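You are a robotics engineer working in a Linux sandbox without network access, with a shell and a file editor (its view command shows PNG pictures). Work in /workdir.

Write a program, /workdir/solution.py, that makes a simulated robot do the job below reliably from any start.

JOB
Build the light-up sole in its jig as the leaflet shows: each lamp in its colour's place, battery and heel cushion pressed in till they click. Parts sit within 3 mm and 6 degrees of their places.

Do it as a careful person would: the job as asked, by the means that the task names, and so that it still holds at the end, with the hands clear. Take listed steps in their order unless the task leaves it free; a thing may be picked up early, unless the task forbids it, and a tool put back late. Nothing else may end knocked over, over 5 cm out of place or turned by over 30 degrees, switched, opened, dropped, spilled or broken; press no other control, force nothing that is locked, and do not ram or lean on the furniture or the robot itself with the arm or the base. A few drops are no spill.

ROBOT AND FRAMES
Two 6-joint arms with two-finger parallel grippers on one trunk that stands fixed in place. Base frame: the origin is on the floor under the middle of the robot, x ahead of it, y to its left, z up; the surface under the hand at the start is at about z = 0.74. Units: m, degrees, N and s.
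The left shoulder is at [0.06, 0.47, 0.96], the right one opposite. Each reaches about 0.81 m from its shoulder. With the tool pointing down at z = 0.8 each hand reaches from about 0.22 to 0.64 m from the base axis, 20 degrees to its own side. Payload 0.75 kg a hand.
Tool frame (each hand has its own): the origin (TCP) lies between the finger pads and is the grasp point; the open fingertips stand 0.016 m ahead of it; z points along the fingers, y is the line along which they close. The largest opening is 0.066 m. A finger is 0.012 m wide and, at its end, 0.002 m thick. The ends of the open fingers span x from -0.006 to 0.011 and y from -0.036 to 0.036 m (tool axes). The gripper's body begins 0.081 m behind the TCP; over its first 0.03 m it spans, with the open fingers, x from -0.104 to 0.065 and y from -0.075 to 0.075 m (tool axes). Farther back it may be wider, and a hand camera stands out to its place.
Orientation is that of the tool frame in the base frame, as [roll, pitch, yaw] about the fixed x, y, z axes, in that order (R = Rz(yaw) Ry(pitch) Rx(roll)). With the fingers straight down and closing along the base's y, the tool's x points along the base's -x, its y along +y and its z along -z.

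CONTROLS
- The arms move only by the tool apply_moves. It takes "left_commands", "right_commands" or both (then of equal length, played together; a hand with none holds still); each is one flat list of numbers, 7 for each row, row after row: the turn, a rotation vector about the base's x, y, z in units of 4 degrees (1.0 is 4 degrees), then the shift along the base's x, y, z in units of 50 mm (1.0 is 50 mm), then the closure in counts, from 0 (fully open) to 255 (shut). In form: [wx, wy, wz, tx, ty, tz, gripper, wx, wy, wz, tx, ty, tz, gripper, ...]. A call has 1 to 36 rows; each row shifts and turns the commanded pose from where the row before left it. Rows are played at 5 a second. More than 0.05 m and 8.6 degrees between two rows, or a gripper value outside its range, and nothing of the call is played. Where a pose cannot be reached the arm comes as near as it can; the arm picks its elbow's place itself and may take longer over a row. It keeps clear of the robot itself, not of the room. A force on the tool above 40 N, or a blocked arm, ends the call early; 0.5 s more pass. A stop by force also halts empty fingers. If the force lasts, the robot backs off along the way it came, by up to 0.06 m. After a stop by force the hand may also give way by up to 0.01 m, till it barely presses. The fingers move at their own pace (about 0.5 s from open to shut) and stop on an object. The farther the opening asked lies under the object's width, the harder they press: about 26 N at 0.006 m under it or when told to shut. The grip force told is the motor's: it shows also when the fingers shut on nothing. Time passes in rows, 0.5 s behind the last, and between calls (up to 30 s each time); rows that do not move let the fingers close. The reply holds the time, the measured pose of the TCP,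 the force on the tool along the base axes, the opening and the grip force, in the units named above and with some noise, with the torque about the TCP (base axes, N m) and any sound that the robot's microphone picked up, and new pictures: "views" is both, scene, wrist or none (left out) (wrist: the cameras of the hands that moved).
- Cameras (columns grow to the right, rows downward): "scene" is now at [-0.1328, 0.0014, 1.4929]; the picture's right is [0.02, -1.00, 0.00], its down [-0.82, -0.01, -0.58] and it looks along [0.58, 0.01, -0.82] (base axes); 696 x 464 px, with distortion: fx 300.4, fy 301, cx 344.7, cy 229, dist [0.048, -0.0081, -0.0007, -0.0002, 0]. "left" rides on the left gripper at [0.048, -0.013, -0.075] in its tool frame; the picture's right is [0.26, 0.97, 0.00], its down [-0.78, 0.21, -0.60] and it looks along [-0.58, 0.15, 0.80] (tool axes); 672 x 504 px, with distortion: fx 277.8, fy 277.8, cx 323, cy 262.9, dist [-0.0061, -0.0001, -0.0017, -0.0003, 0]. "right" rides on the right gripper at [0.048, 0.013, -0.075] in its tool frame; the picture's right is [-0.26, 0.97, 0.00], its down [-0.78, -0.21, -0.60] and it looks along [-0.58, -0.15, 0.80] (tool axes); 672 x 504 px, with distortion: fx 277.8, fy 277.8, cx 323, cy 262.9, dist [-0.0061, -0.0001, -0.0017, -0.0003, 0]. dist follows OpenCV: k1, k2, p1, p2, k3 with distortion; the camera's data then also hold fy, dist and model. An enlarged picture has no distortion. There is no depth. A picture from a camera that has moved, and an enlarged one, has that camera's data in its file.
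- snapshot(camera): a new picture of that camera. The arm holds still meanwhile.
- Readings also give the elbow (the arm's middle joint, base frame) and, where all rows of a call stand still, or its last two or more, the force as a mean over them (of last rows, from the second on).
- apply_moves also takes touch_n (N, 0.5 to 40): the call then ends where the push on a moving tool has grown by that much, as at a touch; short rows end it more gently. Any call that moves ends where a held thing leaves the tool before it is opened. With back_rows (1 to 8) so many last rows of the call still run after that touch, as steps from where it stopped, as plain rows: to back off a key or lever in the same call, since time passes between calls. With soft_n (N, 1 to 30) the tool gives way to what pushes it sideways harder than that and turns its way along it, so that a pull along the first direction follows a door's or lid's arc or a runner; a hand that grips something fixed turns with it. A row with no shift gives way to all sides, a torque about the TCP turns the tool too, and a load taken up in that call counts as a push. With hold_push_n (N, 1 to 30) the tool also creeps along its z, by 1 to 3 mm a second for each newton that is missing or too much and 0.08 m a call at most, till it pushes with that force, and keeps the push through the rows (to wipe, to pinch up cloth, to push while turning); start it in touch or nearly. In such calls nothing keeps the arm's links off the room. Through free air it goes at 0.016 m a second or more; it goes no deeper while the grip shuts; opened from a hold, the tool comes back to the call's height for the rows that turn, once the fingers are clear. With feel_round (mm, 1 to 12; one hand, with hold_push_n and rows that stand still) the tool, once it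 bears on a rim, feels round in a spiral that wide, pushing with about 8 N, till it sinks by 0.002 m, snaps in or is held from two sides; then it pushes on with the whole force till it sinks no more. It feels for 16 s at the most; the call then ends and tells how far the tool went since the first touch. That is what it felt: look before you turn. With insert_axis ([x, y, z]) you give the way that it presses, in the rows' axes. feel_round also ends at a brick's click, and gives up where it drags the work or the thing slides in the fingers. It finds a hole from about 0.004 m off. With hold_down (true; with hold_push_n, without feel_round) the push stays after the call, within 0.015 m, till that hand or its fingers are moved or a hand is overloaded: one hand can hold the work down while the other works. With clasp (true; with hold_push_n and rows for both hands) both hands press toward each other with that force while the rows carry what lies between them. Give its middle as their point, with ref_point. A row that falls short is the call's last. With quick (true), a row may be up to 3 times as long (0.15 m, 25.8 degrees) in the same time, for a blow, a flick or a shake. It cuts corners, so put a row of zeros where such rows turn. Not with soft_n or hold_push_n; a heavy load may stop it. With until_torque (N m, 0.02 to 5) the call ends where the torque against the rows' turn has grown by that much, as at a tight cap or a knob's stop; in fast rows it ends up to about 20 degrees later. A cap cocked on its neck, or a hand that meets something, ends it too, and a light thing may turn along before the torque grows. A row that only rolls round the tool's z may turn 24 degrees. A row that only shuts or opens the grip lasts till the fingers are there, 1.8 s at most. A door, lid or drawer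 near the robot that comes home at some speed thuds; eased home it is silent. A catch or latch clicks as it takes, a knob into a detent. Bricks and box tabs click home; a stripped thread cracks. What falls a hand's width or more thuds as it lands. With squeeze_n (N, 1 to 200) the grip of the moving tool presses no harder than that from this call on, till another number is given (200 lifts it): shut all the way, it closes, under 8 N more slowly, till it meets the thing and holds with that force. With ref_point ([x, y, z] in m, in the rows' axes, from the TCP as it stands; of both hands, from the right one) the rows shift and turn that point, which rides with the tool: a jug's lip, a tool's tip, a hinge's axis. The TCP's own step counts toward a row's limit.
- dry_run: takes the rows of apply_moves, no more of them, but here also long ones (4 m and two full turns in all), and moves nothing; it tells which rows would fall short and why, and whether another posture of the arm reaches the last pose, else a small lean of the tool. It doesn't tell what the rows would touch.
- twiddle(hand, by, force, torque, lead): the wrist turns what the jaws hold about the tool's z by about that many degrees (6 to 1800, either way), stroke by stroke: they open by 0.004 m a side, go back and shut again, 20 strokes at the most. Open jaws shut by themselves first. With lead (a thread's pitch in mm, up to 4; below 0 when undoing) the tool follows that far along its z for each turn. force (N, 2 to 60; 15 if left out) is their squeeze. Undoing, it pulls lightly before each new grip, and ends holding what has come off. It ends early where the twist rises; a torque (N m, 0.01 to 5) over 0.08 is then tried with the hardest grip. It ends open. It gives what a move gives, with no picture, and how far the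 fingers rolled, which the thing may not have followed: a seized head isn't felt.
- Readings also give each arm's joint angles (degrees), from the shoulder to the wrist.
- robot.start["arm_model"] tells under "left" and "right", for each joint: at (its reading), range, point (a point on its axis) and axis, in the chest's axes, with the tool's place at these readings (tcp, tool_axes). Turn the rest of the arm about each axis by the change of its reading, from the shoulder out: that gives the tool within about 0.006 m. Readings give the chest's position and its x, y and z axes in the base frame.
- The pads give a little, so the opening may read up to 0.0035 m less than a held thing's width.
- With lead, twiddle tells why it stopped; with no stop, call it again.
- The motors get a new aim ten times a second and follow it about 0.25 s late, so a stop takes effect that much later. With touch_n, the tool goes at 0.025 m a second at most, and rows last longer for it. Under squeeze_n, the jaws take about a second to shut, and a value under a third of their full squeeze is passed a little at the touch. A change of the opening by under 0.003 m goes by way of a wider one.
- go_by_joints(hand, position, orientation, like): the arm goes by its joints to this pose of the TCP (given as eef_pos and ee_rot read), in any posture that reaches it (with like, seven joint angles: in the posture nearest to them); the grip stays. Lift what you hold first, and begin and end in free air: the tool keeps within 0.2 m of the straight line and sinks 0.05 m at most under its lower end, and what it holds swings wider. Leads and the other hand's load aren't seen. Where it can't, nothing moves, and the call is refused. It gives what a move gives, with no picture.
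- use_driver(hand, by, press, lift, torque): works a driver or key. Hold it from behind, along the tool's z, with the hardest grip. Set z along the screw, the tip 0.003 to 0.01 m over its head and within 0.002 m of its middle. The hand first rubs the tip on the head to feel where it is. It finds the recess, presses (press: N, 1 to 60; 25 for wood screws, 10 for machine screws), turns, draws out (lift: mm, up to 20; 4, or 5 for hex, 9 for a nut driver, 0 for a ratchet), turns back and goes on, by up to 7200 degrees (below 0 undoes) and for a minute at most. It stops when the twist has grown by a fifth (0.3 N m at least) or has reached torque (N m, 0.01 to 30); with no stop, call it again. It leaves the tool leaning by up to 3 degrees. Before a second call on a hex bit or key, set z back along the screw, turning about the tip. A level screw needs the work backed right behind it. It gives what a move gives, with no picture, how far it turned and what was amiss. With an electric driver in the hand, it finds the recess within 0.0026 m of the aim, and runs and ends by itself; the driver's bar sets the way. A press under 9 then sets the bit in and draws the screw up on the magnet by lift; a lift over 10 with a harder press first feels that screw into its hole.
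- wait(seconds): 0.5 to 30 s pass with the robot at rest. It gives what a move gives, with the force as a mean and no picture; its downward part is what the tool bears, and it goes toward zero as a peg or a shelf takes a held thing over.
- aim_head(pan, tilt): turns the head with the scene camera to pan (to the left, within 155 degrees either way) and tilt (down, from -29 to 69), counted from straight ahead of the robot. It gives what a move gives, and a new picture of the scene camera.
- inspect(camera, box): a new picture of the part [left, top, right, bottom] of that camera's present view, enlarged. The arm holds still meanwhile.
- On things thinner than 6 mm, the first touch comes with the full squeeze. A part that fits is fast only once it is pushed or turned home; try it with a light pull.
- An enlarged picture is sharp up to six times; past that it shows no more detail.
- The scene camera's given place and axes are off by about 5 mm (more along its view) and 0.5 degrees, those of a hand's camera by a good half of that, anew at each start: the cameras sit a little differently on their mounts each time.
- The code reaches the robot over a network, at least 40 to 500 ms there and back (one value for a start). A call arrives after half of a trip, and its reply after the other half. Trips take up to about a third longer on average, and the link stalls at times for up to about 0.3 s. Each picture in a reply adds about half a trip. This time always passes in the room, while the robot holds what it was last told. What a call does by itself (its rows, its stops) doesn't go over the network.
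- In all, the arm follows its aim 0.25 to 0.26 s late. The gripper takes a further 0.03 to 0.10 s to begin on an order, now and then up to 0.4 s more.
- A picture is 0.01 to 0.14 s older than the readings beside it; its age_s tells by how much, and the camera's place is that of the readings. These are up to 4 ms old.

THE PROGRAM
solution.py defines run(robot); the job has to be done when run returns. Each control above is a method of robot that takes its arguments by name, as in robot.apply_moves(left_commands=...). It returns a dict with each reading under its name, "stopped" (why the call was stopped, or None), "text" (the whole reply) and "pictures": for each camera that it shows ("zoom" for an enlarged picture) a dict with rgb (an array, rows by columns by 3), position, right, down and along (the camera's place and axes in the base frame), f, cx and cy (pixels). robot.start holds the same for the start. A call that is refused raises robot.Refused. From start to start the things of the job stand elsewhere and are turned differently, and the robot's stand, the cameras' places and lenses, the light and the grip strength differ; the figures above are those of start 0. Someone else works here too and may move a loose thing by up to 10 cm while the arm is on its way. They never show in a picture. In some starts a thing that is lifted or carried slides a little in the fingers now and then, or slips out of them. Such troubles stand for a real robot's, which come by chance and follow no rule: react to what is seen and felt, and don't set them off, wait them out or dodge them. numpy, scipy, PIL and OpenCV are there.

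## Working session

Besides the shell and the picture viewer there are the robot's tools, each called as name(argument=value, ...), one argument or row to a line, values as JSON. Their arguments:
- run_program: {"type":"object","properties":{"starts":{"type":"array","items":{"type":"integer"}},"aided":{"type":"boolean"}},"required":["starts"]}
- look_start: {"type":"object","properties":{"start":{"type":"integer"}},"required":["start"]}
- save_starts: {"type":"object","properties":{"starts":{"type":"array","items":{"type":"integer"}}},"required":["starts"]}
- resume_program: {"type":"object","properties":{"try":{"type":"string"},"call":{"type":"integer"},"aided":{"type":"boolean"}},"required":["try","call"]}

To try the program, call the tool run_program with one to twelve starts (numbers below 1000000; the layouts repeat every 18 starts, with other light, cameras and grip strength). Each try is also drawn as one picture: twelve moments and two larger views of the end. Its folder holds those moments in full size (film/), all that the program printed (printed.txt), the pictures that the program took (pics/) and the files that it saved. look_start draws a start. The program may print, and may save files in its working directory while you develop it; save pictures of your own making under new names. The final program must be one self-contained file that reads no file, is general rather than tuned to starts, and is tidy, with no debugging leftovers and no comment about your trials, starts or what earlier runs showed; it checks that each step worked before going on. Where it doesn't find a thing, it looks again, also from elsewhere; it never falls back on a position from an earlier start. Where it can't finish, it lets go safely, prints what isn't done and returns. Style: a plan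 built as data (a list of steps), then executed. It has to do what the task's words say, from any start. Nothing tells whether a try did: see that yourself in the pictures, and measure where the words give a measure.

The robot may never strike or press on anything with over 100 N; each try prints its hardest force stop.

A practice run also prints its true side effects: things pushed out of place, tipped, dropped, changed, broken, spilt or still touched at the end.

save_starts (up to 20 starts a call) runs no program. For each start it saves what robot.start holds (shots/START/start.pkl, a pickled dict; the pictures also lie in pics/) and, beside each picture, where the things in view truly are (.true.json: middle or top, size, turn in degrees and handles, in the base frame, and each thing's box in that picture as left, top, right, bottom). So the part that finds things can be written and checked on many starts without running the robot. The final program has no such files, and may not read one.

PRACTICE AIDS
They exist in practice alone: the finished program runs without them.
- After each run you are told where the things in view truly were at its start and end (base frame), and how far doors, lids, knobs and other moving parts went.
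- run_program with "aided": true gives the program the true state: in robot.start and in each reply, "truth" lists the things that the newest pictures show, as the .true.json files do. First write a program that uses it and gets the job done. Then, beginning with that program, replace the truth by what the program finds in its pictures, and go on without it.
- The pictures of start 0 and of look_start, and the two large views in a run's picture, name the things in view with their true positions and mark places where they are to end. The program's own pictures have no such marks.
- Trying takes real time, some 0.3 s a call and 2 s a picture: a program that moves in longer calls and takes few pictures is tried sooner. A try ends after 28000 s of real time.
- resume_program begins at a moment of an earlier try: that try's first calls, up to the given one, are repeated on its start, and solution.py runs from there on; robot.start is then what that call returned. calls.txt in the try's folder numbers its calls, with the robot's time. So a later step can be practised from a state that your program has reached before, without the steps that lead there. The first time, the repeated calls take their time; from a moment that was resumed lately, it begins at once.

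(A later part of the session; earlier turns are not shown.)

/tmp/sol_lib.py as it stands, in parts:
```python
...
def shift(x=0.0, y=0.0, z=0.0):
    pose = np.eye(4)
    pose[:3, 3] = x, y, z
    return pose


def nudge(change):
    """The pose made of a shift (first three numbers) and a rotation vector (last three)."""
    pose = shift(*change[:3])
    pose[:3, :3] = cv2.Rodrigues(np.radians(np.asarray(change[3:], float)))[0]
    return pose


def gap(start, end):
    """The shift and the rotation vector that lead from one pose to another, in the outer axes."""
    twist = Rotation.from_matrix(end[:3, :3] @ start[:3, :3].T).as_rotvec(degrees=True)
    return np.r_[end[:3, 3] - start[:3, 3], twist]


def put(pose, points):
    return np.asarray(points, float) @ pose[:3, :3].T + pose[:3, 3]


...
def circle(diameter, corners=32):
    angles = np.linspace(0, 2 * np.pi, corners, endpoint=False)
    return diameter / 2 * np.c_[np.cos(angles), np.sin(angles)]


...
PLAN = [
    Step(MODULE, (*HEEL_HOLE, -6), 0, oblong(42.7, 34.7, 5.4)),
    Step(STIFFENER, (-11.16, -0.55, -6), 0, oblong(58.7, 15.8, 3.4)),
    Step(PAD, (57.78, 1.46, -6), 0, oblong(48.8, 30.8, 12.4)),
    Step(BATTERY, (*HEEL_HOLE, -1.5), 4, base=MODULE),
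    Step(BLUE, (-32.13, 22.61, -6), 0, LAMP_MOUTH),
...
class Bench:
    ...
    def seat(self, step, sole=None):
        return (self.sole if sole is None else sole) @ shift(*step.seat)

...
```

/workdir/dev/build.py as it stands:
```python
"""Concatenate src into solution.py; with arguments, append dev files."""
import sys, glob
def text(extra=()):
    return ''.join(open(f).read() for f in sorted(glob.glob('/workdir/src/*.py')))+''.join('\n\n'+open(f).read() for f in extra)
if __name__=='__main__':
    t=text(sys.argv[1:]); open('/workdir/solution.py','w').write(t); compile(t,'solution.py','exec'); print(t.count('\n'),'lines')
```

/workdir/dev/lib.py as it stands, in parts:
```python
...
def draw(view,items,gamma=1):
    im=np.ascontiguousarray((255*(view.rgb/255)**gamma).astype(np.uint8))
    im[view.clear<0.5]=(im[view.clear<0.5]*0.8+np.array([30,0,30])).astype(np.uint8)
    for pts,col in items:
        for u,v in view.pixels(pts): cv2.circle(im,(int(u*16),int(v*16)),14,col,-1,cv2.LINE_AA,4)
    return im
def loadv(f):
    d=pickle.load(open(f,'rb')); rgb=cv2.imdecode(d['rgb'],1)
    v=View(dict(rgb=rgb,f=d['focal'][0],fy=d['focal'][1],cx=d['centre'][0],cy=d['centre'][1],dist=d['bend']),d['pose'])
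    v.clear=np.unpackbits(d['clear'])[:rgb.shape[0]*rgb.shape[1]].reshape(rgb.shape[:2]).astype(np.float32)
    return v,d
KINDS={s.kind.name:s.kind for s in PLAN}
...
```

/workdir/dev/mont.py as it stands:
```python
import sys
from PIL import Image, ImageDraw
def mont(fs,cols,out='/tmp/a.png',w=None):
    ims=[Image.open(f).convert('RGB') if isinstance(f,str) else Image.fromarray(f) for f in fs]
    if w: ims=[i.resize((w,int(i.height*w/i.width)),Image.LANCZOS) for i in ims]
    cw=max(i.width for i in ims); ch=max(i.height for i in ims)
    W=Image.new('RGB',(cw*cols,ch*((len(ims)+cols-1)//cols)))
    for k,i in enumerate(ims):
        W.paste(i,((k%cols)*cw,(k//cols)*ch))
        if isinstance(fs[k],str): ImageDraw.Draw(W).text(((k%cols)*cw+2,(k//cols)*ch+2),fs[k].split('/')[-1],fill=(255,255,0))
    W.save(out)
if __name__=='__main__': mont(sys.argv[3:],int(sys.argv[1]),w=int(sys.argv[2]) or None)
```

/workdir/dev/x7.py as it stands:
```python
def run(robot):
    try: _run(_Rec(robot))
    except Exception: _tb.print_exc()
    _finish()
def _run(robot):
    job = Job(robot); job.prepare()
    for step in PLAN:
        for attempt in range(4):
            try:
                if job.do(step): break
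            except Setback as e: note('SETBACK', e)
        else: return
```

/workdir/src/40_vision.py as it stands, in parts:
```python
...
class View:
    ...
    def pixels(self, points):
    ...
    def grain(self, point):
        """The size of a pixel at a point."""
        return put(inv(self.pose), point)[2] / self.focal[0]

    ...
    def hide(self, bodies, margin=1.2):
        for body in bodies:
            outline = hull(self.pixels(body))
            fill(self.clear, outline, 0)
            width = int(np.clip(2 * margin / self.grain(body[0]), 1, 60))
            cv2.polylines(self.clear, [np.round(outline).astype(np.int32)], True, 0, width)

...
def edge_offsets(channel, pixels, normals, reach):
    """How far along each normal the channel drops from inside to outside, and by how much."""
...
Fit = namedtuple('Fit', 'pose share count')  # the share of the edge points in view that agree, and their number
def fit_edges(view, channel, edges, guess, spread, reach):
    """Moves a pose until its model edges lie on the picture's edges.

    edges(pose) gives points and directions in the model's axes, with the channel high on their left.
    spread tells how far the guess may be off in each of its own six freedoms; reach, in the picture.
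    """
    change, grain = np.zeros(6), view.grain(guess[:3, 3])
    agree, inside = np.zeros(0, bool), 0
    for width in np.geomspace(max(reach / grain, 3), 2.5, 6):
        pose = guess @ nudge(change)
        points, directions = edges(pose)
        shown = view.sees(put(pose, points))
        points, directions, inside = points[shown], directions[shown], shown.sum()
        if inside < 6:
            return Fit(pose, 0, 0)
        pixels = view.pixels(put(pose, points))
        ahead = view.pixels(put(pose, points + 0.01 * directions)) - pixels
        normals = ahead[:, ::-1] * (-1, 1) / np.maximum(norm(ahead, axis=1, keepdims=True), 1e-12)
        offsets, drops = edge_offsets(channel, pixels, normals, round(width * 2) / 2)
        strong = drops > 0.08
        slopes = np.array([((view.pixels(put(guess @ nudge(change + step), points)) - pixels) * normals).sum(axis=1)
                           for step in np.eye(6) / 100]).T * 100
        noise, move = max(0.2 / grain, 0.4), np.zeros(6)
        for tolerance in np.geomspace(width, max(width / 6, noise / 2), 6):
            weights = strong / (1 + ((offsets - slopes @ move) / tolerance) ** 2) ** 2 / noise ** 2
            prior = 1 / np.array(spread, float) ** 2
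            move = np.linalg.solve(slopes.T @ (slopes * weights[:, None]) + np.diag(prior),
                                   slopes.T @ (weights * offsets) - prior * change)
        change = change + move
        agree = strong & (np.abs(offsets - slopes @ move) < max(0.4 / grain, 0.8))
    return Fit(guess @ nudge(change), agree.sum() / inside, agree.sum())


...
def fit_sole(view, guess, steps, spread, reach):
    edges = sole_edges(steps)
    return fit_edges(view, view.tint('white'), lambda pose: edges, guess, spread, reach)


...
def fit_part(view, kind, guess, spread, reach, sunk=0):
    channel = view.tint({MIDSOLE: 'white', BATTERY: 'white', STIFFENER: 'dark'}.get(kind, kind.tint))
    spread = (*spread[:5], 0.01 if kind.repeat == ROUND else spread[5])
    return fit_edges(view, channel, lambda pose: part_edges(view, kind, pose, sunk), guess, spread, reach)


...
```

View /tmp/a.png

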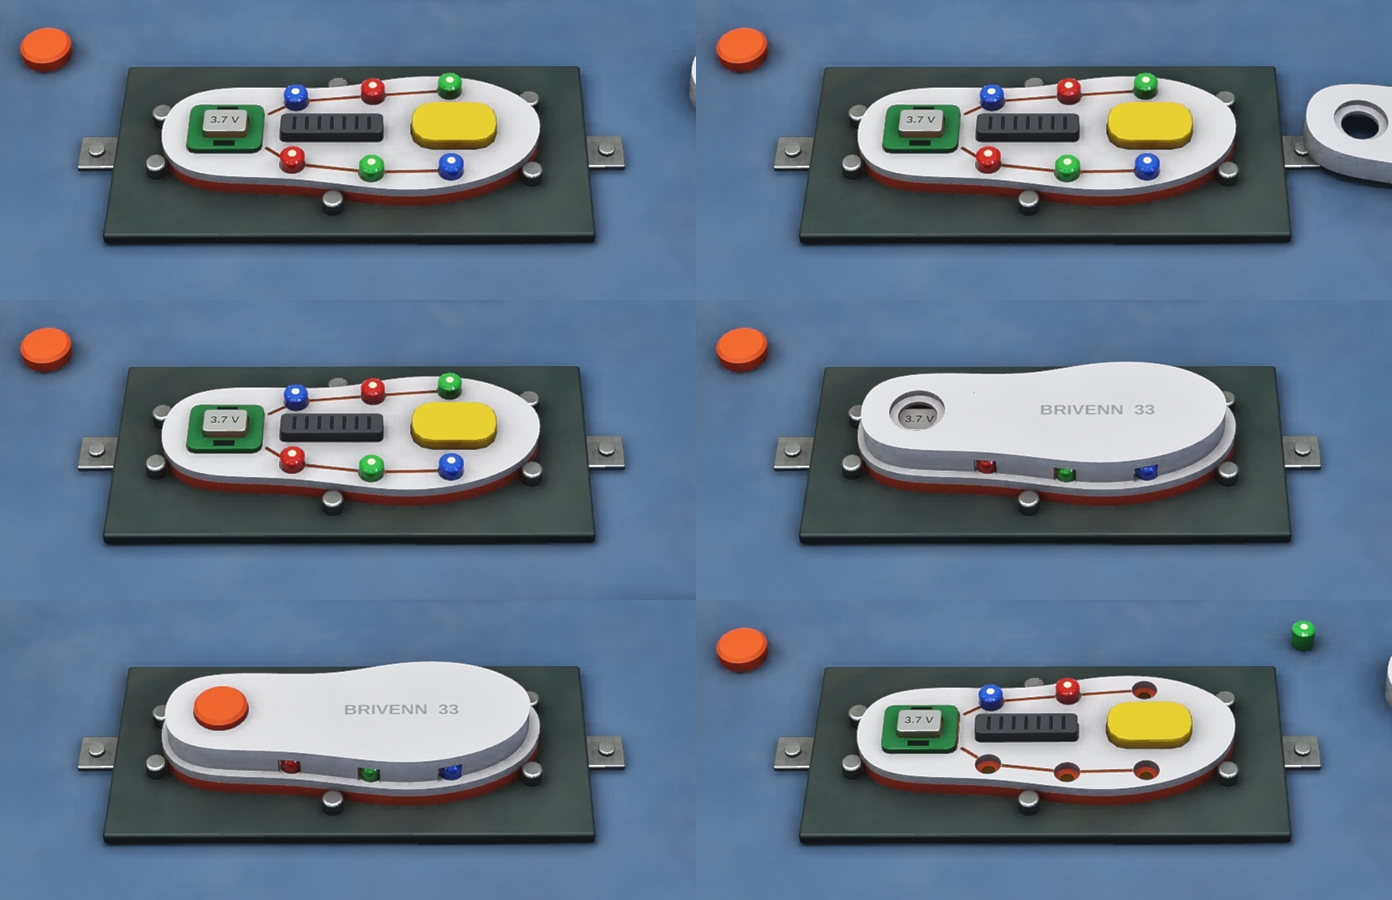

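View /tmp/b.png

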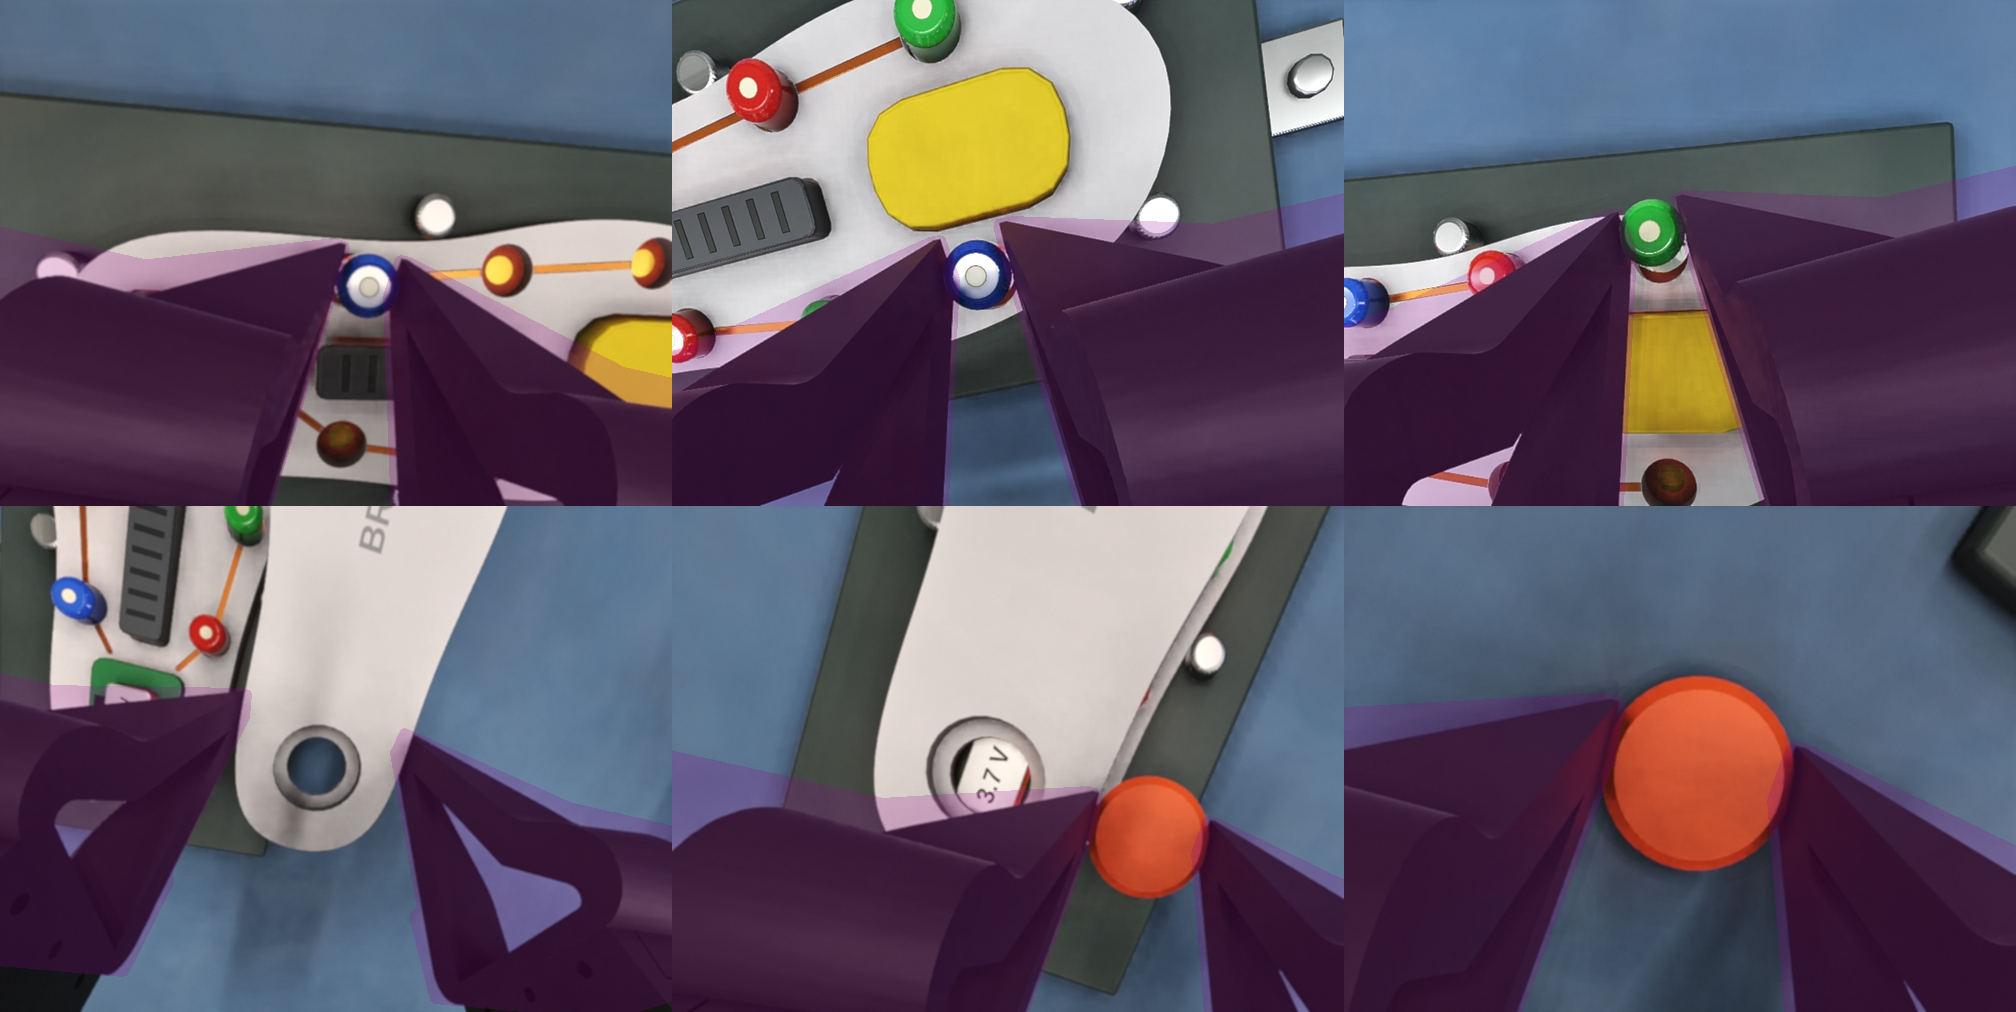

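```bash
cd /workdir; df -h . | tail -1; du -sh runs/019_start3 runs; python3 - <<'E'
def sub(f,a,b):
    s=open(f).read(); assert s.count(a)==1,(f,a,s.count(a)); open(f,'w').write(s.replace(a,b))
sub('src/40_vision.py','''    change, grain = np.zeros(6), view.grain(guess[:3, 3])
''','''    change, grain = np.zeros(7), view.grain(guess[:3, 3])  # the seventh: how far blur swells the edges
    prior = 1 / np.r_[spread, 0.12] ** 2
''')
s=open('src/40_vision.py').read()
s=s.replace("pose = guess @ nudge(change)\n","pose = guess @ nudge(change[:6])\n")
s=s.replace('''        offsets, drops = edge_offsets(channel, pixels, normals, round(width * 2) / 2)
        strong = drops > 0.08
        slopes = np.array([((view.pixels(put(guess @ nudge(change + step), points)) - pixels) * normals).sum(axis=1)
                           for step in np.eye(6) / 100]).T * 100
        noise, move = max(0.2 / grain, 0.4), np.zeros(6)
''','''        offsets, drops = edge_offsets(channel, pixels, normals, round(width * 2) / 2)
        offsets, strong = offsets - change[6] / grain, drops > 0.08
        slopes = [((view.pixels(put(guess @ nudge(change[:6] + step), points)) - pixels) * normals).sum(axis=1) * 100
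                  for step in np.eye(6) / 100]
        slopes = np.column_stack(slopes + [np.full(inside, 1 / grain)])
        noise, move = max(0.2 / grain, 0.4), np.zeros(7)
''')
s=s.replace("            prior = 1 / np.array(spread, float) ** 2\n","")
s=s.replace("    return Fit(guess @ nudge(change), agree","    global LAST; LAST = change\n    return Fit(guess @ nudge(change[:6]), agree")
open('src/40_vision.py','w').write(s)
E
cd dev; cat > t10.py <<'E'
from lib import *
import lib
for f in sorted(glob.glob('../runs/019_start3/*hover.pkl')):
    v,d=loadv(f); k=KINDS[d['kind']]; g=d['tool']@d['held']
    fit=fit_part(v,k,g,(2,2,0.2,0.5,0.5,3),2); print(f[-15:],k.name,round(fit.share,2),fit.count,gap(g,fit.pose),round(lib.LAST[6],2))
    v.hide([put(fit.pose,k.corners)]); step=PLAN[d['done']]
    if step.base:
        base=next(o for o in PLAN if o.kind is step.base); g=d['sole']@shift(*base.seat)
        fit=fit_part(v,base.kind,g,(3,3,0.7,0.3,0.3,2),2.5,-base.seat[2]); print('     base',round(fit.share,2),fit.count,gap(g,fit.pose),round(lib.LAST[6],2))
    else:
        v.hide([put(d['sole']@shift(*s.seat),s.kind.corners) for s in PLAN[:d['done']]]); g=d['sole']
        fit=fit_sole(v,g,PLAN[d['done']:],(3,3,1.5,.5,.5,2),3); print('     sole',round(fit.share,2),fit.count,gap(g,fit.pose),round(lib.LAST[6],2))
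E
python3 t10.py; cd ..; python3 dev/build.py dev/hook.py dev/x7.py
```

```text
/dev/vda        252G  1.9G   80G   3% /
107M	runs/019_start3
367M	runs
v0054_hover.pkl flasher module 1.0 107 [-0.1   0.03 -0.1   0.03 -0.06  0.05] -0.14
     sole 1.0 219 [ 0.54  0.25 -0.35  0.04  0.04 -0.01] -0.01
v0084_hover.pkl stiffener 0.64 69 [ 0.16 -0.01 -0.09  0.21 -0.03  0.15] -0.11
     sole 1.0 212 [-0.62  0.36 -0.07 -0.07 -0.23  0.21] -0.01
v0138_hover.pkl forefoot pad 1.0 119 [ 0.03 -0.01 -0.04  0.04 -0.05  0.14] -0.07
     sole 0.99 175 [-0.53  0.48 -0.09  0.05  0.06  0.32] -0.09
v0168_hover.pkl battery 0.95 35 [-0.14 -0.08 -0.02  0.01 -0.03  0.22] -0.06
     base 1.0 75 [-0.3   0.89 -0.75  0.06 -0.04  0.39] -0.13
v0203_hover.pkl blue lamp 0.5 18 [ 0.01 -0.22 -0.05  0.01 -0.02  0.  ] -0.21
     sole 1.0 203 [ 0.24  0.73 -0.18  0.07  0.14  0.26] -0.01
v0232_hover.pkl red lamp 1.0 29 [-0.25  0.02  0.01  0.07 -0.06 -0.  ] 0.08
     sole 1.0 57 [-0.36  0.22  0.25  0.05 -0.01  0.15] -0.0
v0258_hover.pkl green lamp 1.0 30 [-0.14 -0.04  0.   -0.01 -0.07 -0.  ] 0.19
     sole 1.0 84 [-0.16 -0.13 -0.18 -0.04 -0.05  0.01] -0.11
v0286_hover.pkl red lamp 1.0 30 [-0.18 -0.07  0.    0.08 -0.05 -0.  ] 0.11
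     sole 0.96 138 [-0.29 -0.46 -0.1  -0.   -0.13 -0.54] -0.04
v0313_hover.pkl green lamp 1.0 37 [-0.05 -0.09 -0.05 -0.01 -0.02 -0.  ] 0.07
     sole 1.0 66 [-0.01 -0.66 -0.16  0.08  0.17 -0.66] -0.03
v0341_hover.pkl blue lamp 0.51 19 [ 0.08 -0.13 -0.03 -0.   -0.01 -0.  ] -0.13
     sole 0.95 73 [-0.54 -0.18 -0.18  0.05  0.07 -0.28] 0.0
v0425_hover.pkl midsole 1.0 208 [ 0.03 -0.04 -0.07  0.01 -0.04  0.05] -0.01
     sole 0.98 44 [-0.68  0.37 -0.03 -0.02  0.02 -0.36] -0.0
v0456_hover.pkl heel cushion 0.97 62 [-0.3  -0.04  0.18  0.05  0.02  0.  ] 0.4
     base 0.99 137 [-0.54  1.36 -0.13  0.18 -0.1   0.05] -0.02
1265 lines
```

run_program(
  starts=[7,8,9,10,11,12],
)

```text
start 7: the program ran to its end; ended at 870 s after 447 calls; force stops 0; side effects: none; picture: runs/020_start7/film.png
truly, at the start (base frame, m): flasher module middle [0.355, 0.316, 0.745], turned -156.0 degrees; sole stiffener middle [0.654, 0.147, 0.747], turned 160.0 degrees; forefoot pad middle [0.53, 0.414, 0.747], turned 82.0 degrees; lamp capsule middle [0.453, -0.041, 0.747], turned 99.0 degrees; lamp capsule middle [0.357, -0.245, 0.747], turned -130.0 degrees; lamp capsule middle [0.403, 0.056, 0.747], turned -10.0 degrees; lamp capsule middle [0.458, 0.083, 0.747], turned -89.0 degrees; lamp capsule middle [0.401, 0.017, 0.747], turned 105.0 degrees; lamp capsule middle [0.699, -0.207, 0.747], turned -99.0 degrees; midsole middle [0.543, -0.382, 0.748], turned -179.0 degrees; flasher battery middle [0.396, 0.253, 0.745], turned -109.0 degrees; heel cushion middle [0.526, 0.209, 0.745], turned -50.0 degrees; outsole middle [0.555, 0.03, 0.755], turned -90.0 degrees
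truly, at the end (base frame, m): flasher module middle [0.556, 0.102, 0.761], turned -90.0 degrees; sole stiffener middle [0.554, 0.042, 0.763], turned 89.0 degrees; lamp capsule middle [0.524, 0.019, 0.763], turned -160.0 degrees; lamp capsule middle [0.524, -0.025, 0.763], turned -33.0 degrees; lamp capsule middle [0.577, 0.063, 0.763], turned -82.0 degrees; lamp capsule middle [0.53, 0.063, 0.763], turned 125.0 degrees; midsole middle [0.554, 0.032, 0.77], turned -91.0 degrees; flasher battery middle [0.556, 0.102, 0.766], turned -90.0 degrees; heel cushion middle [0.555, 0.103, 0.78], turned -70.0 degrees

start 8: the program ran to its end; ended at 530 s after 268 calls; force stops 0; side effects: none; picture: runs/020_start8/film.png
truly, at the start (base frame, m): flasher module middle [0.584, 0.233, 0.745], turned -11.0 degrees; sole stiffener middle [0.638, 0.247, 0.747], turned 89.0 degrees; forefoot pad middle [0.439, 0.154, 0.747], turned 161.0 degrees; lamp capsule middle [0.635, 0.071, 0.747], turned -128.0 degrees; lamp capsule middle [0.329, 0.043, 0.747], turned 136.0 degrees; lamp capsule middle [0.522, -0.187, 0.747], turned 94.0 degrees; lamp capsule middle [0.445, 0.045, 0.747], turned 30.0 degrees; lamp capsule middle [0.553, -0.221, 0.747], turned 139.0 degrees; lamp capsule middle [0.401, -0.044, 0.747], turned 23.0 degrees; midsole middle [0.702, -0.304, 0.748], turned 97.0 degrees; flasher battery middle [0.582, 0.391, 0.745], turned -85.0 degrees; heel cushion middle [0.42, 0.331, 0.745], turned -172.0 degrees; outsole middle [0.555, 0.03, 0.755], turned -90.0 degrees; leaflet middle [0.794, 0.134, 0.873], turned -90.0 degrees
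truly, at the end (base frame, m): flasher module middle [0.555, 0.101, 0.761], turned 89.0 degrees; sole stiffener middle [0.553, 0.041, 0.763], turned 90.0 degrees; forefoot pad middle [0.555, -0.029, 0.763], turned 90.0 degrees; lamp capsule middle [0.635, 0.071, 0.747], turned -128.0 degrees; lamp capsule middle [0.329, 0.043, 0.747], turned 136.0 degrees; lamp capsule middle [0.522, -0.187, 0.747], turned 94.0 degrees; lamp capsule middle [0.577, 0.061, 0.763], turned 49.0 degrees; lamp capsule middle [0.581, 0.018, 0.763], turned 177.0 degrees; lamp capsule middle [0.585, -0.027, 0.763], turned 23.0 degrees; midsole middle [0.702, -0.304, 0.748], turned 97.0 degrees; flasher battery middle [0.555, 0.101, 0.766], turned -90.0 degrees; heel cushion middle [0.42, 0.331, 0.745], turned -172.0 degrees
[262] SETBACK no red lamp is within reach
[264] SETBACK no red lamp is within reach
[266] SETBACK no red lamp is within reach
[268] SETBACK no red lamp is within reach

start 9: the program ran to its end; ended at 598 s after 347 calls; force stops 0; side effects: none; picture: runs/020_start9/film.png
truly, at the start (base frame, m): flasher module middle [0.517, 0.337, 0.745], turned -86.0 degrees; sole stiffener middle [0.386, 0.316, 0.747], turned -22.0 degrees; forefoot pad middle [0.623, 0.559, 0.747], turned 6.0 degrees; lamp capsule middle [0.485, -0.252, 0.747], turned 65.0 degrees; lamp capsule middle [0.456, 0.08, 0.747], turned 25.0 degrees; lamp capsule middle [0.585, -0.024, 0.747], turned -81.0 degrees; lamp capsule middle [0.635, 0.091, 0.747], turned -78.0 degrees; lamp capsule middle [0.428, 0.19, 0.747], turned -25.0 degrees; lamp capsule middle [0.402, -0.148, 0.747], turned 103.0 degrees; midsole middle [0.649, -0.262, 0.748], turned 85.0 degrees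; flasher battery middle [0.448, 0.377, 0.745], turned -133.0 degrees; heel cushion middle [0.395, 0.489, 0.745], turned 150.0 degrees; outsole middle [0.555, 0.13, 0.755], turned -90.0 degrees
truly, at the end (base frame, m): flasher module middle [0.556, 0.202, 0.761], turned -90.0 degrees; sole stiffener middle [0.554, 0.142, 0.763], turned 90.0 degrees; forefoot pad middle [0.556, 0.073, 0.763], turned -91.0 degrees; lamp capsule middle [0.53, 0.163, 0.763], turned 104.0 degrees; lamp capsule middle [0.586, 0.075, 0.763], turned 45.0 degrees; lamp capsule middle [0.585, -0.024, 0.747], turned -81.0 degrees; lamp capsule middle [0.577, 0.163, 0.763], turned -79.0 degrees; lamp capsule middle [0.582, 0.119, 0.763], turned -25.0 degrees; lamp capsule middle [0.524, 0.119, 0.763], turned 102.0 degrees; midsole middle [0.649, -0.262, 0.748], turned 85.0 degrees; flasher battery middle [0.556, 0.202, 0.766], turned -90.0 degrees; heel cushion middle [0.395, 0.489, 0.745], turned 150.0 degrees
[341] SETBACK no blue lamp is within reach
[343] SETBACK no blue lamp is within reach
[345] SETBACK no blue lamp is within reach
[347] SETBACK no blue lamp is within reach

start 10: the program ran to its end; ended at 884 s after 484 calls; force stops 0; side effects: none; picture: runs/020_start10/film.png
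truly, at the start (base frame, m): flasher module middle [0.457, 0.099, 0.745], turned -142.0 degrees; sole stiffener middle [0.386, -0.013, 0.747], turned -112.0 degrees; forefoot pad middle [0.609, 0.157, 0.747], turned -41.0 degrees; lamp capsule middle [0.438, -0.157, 0.747], turned 65.0 degrees; lamp capsule middle [0.459, -0.003, 0.747], turned 104.0 degrees; lamp capsule middle [0.568, -0.415, 0.747], turned 150.0 degrees; lamp capsule middle [0.428, -0.093, 0.747], turned -51.0 degrees; lamp capsule middle [0.441, -0.302, 0.747], turned -1.0 degrees; midsole middle [0.607, -0.3, 0.748], turned -2.0 degrees; flasher battery middle [0.543, 0.113, 0.745], turned -63.0 degrees; heel cushion middle [0.433, 0.193, 0.745], turned 91.0 degrees; outsole middle [0.555, -0.07, 0.755], turned -90.0 degrees
truly, at the end (base frame, m): flasher module middle [0.554, 0.0, 0.761], turned -89.0 degrees; sole stiffener middle [0.553, -0.06, 0.763], turned -89.0 degrees; forefoot pad middle [0.556, -0.129, 0.763], turned -89.0 degrees; lamp capsule middle [0.582, -0.083, 0.763], turned 65.0 degrees; lamp capsule middle [0.586, -0.126, 0.763], turned 83.0 degrees; lamp capsule middle [0.525, -0.127, 0.763], turned 180.0 degrees; lamp capsule middle [0.577, -0.039, 0.763], turned -41.0 degrees; lamp capsule middle [0.529, -0.039, 0.763], turned 33.0 degrees; lamp capsule middle [0.523, -0.083, 0.763], turned 118.0 degrees; midsole middle [0.553, -0.071, 0.77], turned -89.0 degrees; flasher battery middle [0.554, 0.0, 0.766], turned -90.0 degrees; heel cushion middle [0.552, 0.0, 0.78], turned 63.0 degrees

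start 11: the program ran to its end; ended at 748 s after 425 calls; force stops 0; side effects: none; picture: runs/020_start11/film.png
truly, at the start (base frame, m): flasher module middle [0.547, 0.231, 0.745], turned 154.0 degrees; sole stiffener middle [0.371, -0.056, 0.747], turned -26.0 degrees; forefoot pad middle [0.657, 0.164, 0.747], turned -150.0 degrees; lamp capsule middle [0.376, -0.103, 0.747], turned -60.0 degrees; lamp capsule middle [0.486, -0.22, 0.747], turned 119.0 degrees; lamp capsule middle [0.664, -0.092, 0.747], turned 176.0 degrees; lamp capsule middle [0.514, -0.266, 0.747], turned -133.0 degrees; lamp capsule middle [0.455, -0.06, 0.747], turned -128.0 degrees; lamp capsule middle [0.536, -0.218, 0.747], turned 77.0 degrees; midsole middle [0.671, -0.322, 0.748], turned 113.0 degrees; flasher battery middle [0.452, 0.183, 0.745], turned -64.0 degrees; heel cushion middle [0.304, 0.074, 0.745], turned 118.0 degrees; outsole middle [0.555, -0.02, 0.755], turned -90.0 degrees
truly, at the end (base frame, m): flasher module middle [0.554, 0.05, 0.761], turned 90.0 degrees; sole stiffener middle [0.553, -0.01, 0.763], turned -90.0 degrees; forefoot pad middle [0.555, -0.079, 0.763], turned 90.0 degrees; lamp capsule middle [0.529, 0.011, 0.763], turned -39.0 degrees; lamp capsule middle [0.523, -0.033, 0.763], turned 127.0 degrees; lamp capsule middle [0.524, -0.077, 0.763], turned 128.0 degrees; lamp capsule middle [0.577, 0.011, 0.763], turned -81.0 degrees; lamp capsule middle [0.581, -0.033, 0.763], turned -127.0 degrees; lamp capsule middle [0.585, -0.077, 0.763], turned 78.0 degrees; midsole middle [0.671, -0.322, 0.748], turned 113.0 degrees; flasher battery middle [0.554, 0.05, 0.766], turned -90.0 degrees; heel cushion middle [0.304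, 0.074, 0.745], turned 118.0 degrees
[419] SETBACK no midsole is within reach
[421] SETBACK no midsole is within reach
[423] SETBACK no midsole is within reach
[425] SETBACK no midsole is within reach

start 12: the program ran to its end; ended at 824 s after 461 calls; force stops 0; side effects: none; picture: runs/020_start12/film.png
truly, at the start (base frame, m): flasher module middle [0.392, 0.011, 0.745], turned 134.0 degrees; sole stiffener middle [0.427, -0.104, 0.747], turned -134.0 degrees; forefoot pad middle [0.535, 0.2, 0.747], turned 70.0 degrees; lamp capsule middle [0.307, -0.188, 0.747], turned -176.0 degrees; lamp capsule middle [0.291, -0.14, 0.747], turned 30.0 degrees; lamp capsule middle [0.354, -0.179, 0.747], turned 66.0 degrees; lamp capsule middle [0.406, -0.175, 0.747], turned 77.0 degrees; lamp capsule middle [0.646, -0.165, 0.747], turned 62.0 degrees; lamp capsule middle [0.626, -0.263, 0.747], turned 27.0 degrees; midsole middle [0.516, -0.308, 0.748], turned 119.0 degrees; flasher battery middle [0.612, 0.275, 0.745], turned -65.0 degrees; heel cushion middle [0.375, 0.195, 0.745], turned -99.0 degrees; outsole middle [0.555, -0.02, 0.755], turned -90.0 degrees
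truly, at the end (base frame, m): flasher module middle [0.555, 0.051, 0.761], turned -91.0 degrees; sole stiffener middle [0.554, -0.009, 0.763], turned -91.0 degrees; forefoot pad middle [0.555, -0.078, 0.763], turned 90.0 degrees; lamp capsule middle [0.53, 0.012, 0.763], turned -107.0 degrees; lamp capsule middle [0.523, -0.031, 0.763], turned 49.0 degrees; lamp capsule middle [0.524, -0.075, 0.763], turned 76.0 degrees; lamp capsule middle [0.577, 0.012, 0.763], turned 124.0 degrees; lamp capsule middle [0.585, -0.076, 0.763], turned 34.0 degrees; midsole middle [0.554, -0.019, 0.77], turned -90.0 degrees; heel cushion middle [0.555, 0.052, 0.78], turned -89.0 degrees
[45] SETBACK the flasher module is no longer where it was
```

```bash
cd /workdir/dev; ls ../runs/020_start8/*scene.pkl | tail -2;  python3 -c "
from lib import *
ims=[]
for r in (8,9):
  for f in sorted(glob.glob(f'../runs/020_start{r}/*scene.pkl'))[-2:]:
    v,d=loadv(f); ims.append(draw(v,[]))
mont(ims,2)
"; cat t8.py t9.py | head -50
```

```text
../runs/020_start8/v0267_scene.pkl
../runs/020_start8/v0268_scene.pkl
from lib import *
fs=sorted(glob.glob('../runs/017_start3/v*_mid.pkl'))+sorted(glob.glob('../runs/017_start3/v*_right.pkl'))[-1:]
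V=[loadv(f)[0] for f in fs]; part=loadv(fs[0])[1]['part']
H=17
def dist(poly,pts):
    c=poly.astype(np.float32).reshape(-1,1,2)
    return np.array([cv2.pointPolygonTest(c,(float(x),float(y)),True) for x,y in pts])
obs=[];holes=[]
for v in V:
    w=v.tint('white'); big=cv2.resize(w,None,fx=4,fy=4,interpolation=cv2.INTER_CUBIC)
    cs=cv2.findContours((big>0.66).astype(np.uint8),cv2.RETR_CCOMP,cv2.CHAIN_APPROX_NONE)[0]
    c=max(cs,key=cv2.contourArea)[::10,0]; px=(c+0.5)/4-0.5
    ok=sample(v.clear,px[None],outside=0)[0]>0.99; ok&=(px>3).all(1)&(px<v.size-4).all(1); px=px[ok]
    rays=np.c_[(px-v.centre)/v.focal,np.ones(len(px))]; pts=v.cast(put(v.pose,rays*100),TABLE_Z+H)
    obs.append(put(inv(part),at_height(pts,757))[:,:2])
for name,model in (('inset',inset(OUTSOLE,5)),('scaled',OUTSOLE*(204/214,76/86))):
  model=smooth([tuple(p) for p in model[::4]],512)
  for o in obs:
    f=lambda p: dist(model,put(shift(p[0],p[1])@turn('z',p[2]),at_height(o*(1+p[3]/100),0))[:,:2])
    r=least_squares(f,[0.1,0.1,0.1,0.1],loss='soft_l1',f_scale=0.3,diff_step=0.05,x_scale=1)
    print(name,r.x,np.percentile(np.abs(r.fun),[50,80,95]))
from lib import *
fs=sorted(glob.glob('../runs/017_start3/v*_mid.pkl'))+sorted(glob.glob('../runs/017_start3/v*_right.pkl'))[-1:]
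V=[loadv(f)[0] for f in fs]; part=loadv(fs[0])[1]['part']@shift(1.7,-2.5)@turn('z',0.95)
ims=[]
for v in V:
    E=outline_edges(MIDSOLE.outline,17)
    f=fit_edges(v,v.tint('white'),lambda p:E,part,(3,3,2,.3,.3,2),3); print(f.share,f.count,gap(part,f.pose))
    eye=put(inv(f.pose),v.pose[:3,3]); print('  eye',eye-(*HEEL_HOLE,17))
    g=np.stack(np.meshgrid(np.arange(-20,20,0.1),np.arange(-20,20,0.1)),-1)+HEEL_HOLE
    px=v.pixels(put(f.pose,np.dstack([g,np.full(g.shape[:2],17)])))
    im=np.ascontiguousarray(cv2.remap(v.rgb,px.astype(np.float32),None,cv2.INTER_CUBIC).clip(0,255).astype(np.uint8))
    e=eye-(*HEEL_HOLE,17)
    for D,dep,col in ((30.6,0,(255,0,0)),(30.6,6,(0,160,0)),(23,6,(255,255,0))):
        p=at_height(circle(D,24),-dep); p=e+(p-e)*e[2]/(e[2]+dep)
        for x,y in p[:,:2]: cv2.circle(im,(int(round((x+20)*10)),int(round((y+20)*10))),1,col,-1)
    ims.append(im)
mont([ims[i] for i in (0,1,3,4)],4)
```

View /tmp/a.png

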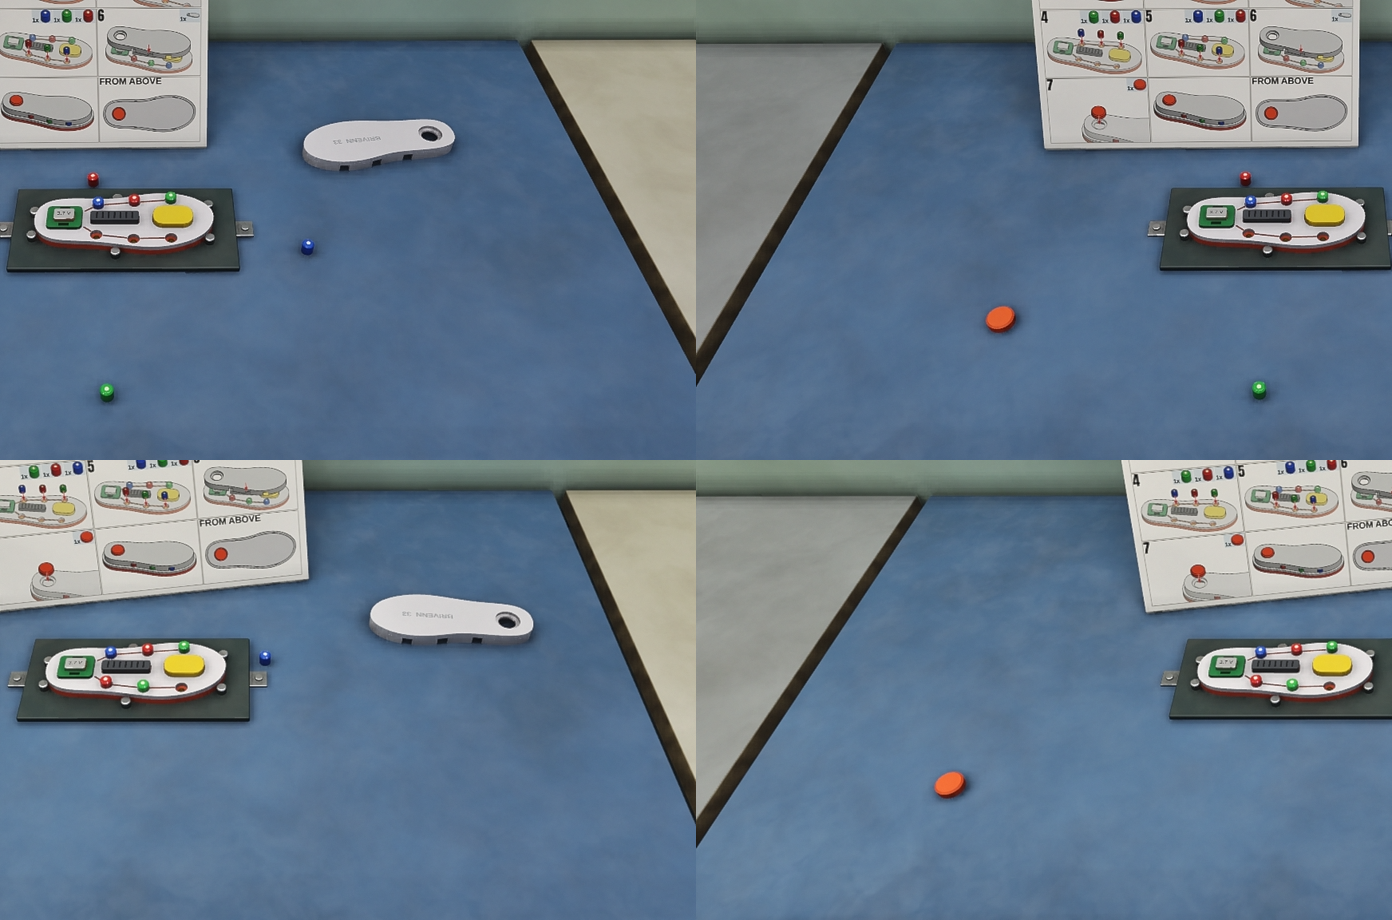

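```bash
cd /workdir/dev; cat > t11.py <<'E'
from lib import *
ims=[]
def top(v,sole,z,step=0.25):
    g=np.stack(np.meshgrid(np.arange(-170,170,step),np.arange(80,-80,-step)),-1)
    px=v.pixels(put(sole,np.dstack([g,np.full(g.shape[:2],z)])))
    im=np.ascontiguousarray((255*(cv2.remap(v.rgb,px.astype(np.float32),None,cv2.INTER_CUBIC).clip(0,255)/255)**0.6).astype(np.uint8))
    for x in range(-170,171,10):
        for y in range(-80,81,10): cv2.circle(im,(int((x+170)/step),int((80-y)/step)),2 if x%50==0 and y%50==0 else 1,(255,255,0),-1)
    return im
v,d=loadv('../runs/019_start3/v0069_check.pkl'); sole=d['sole']; ims.append(top(v,sole,-14))
v,d=loadv(sorted(glob.glob('../runs/019_start3/v*_left.pkl'))[3]); 
f=fit_sole(v,sole,PLAN,(15,15,15,6,6,6),7); f=fit_sole(v,f.pose,PLAN,(15,15,15,6,6,6),2); print(f.share)
ims.append(top(v,f.pose,-14))
mont(ims,1)
E
python3 t11.py
```

```text
0.9948849104859335
```

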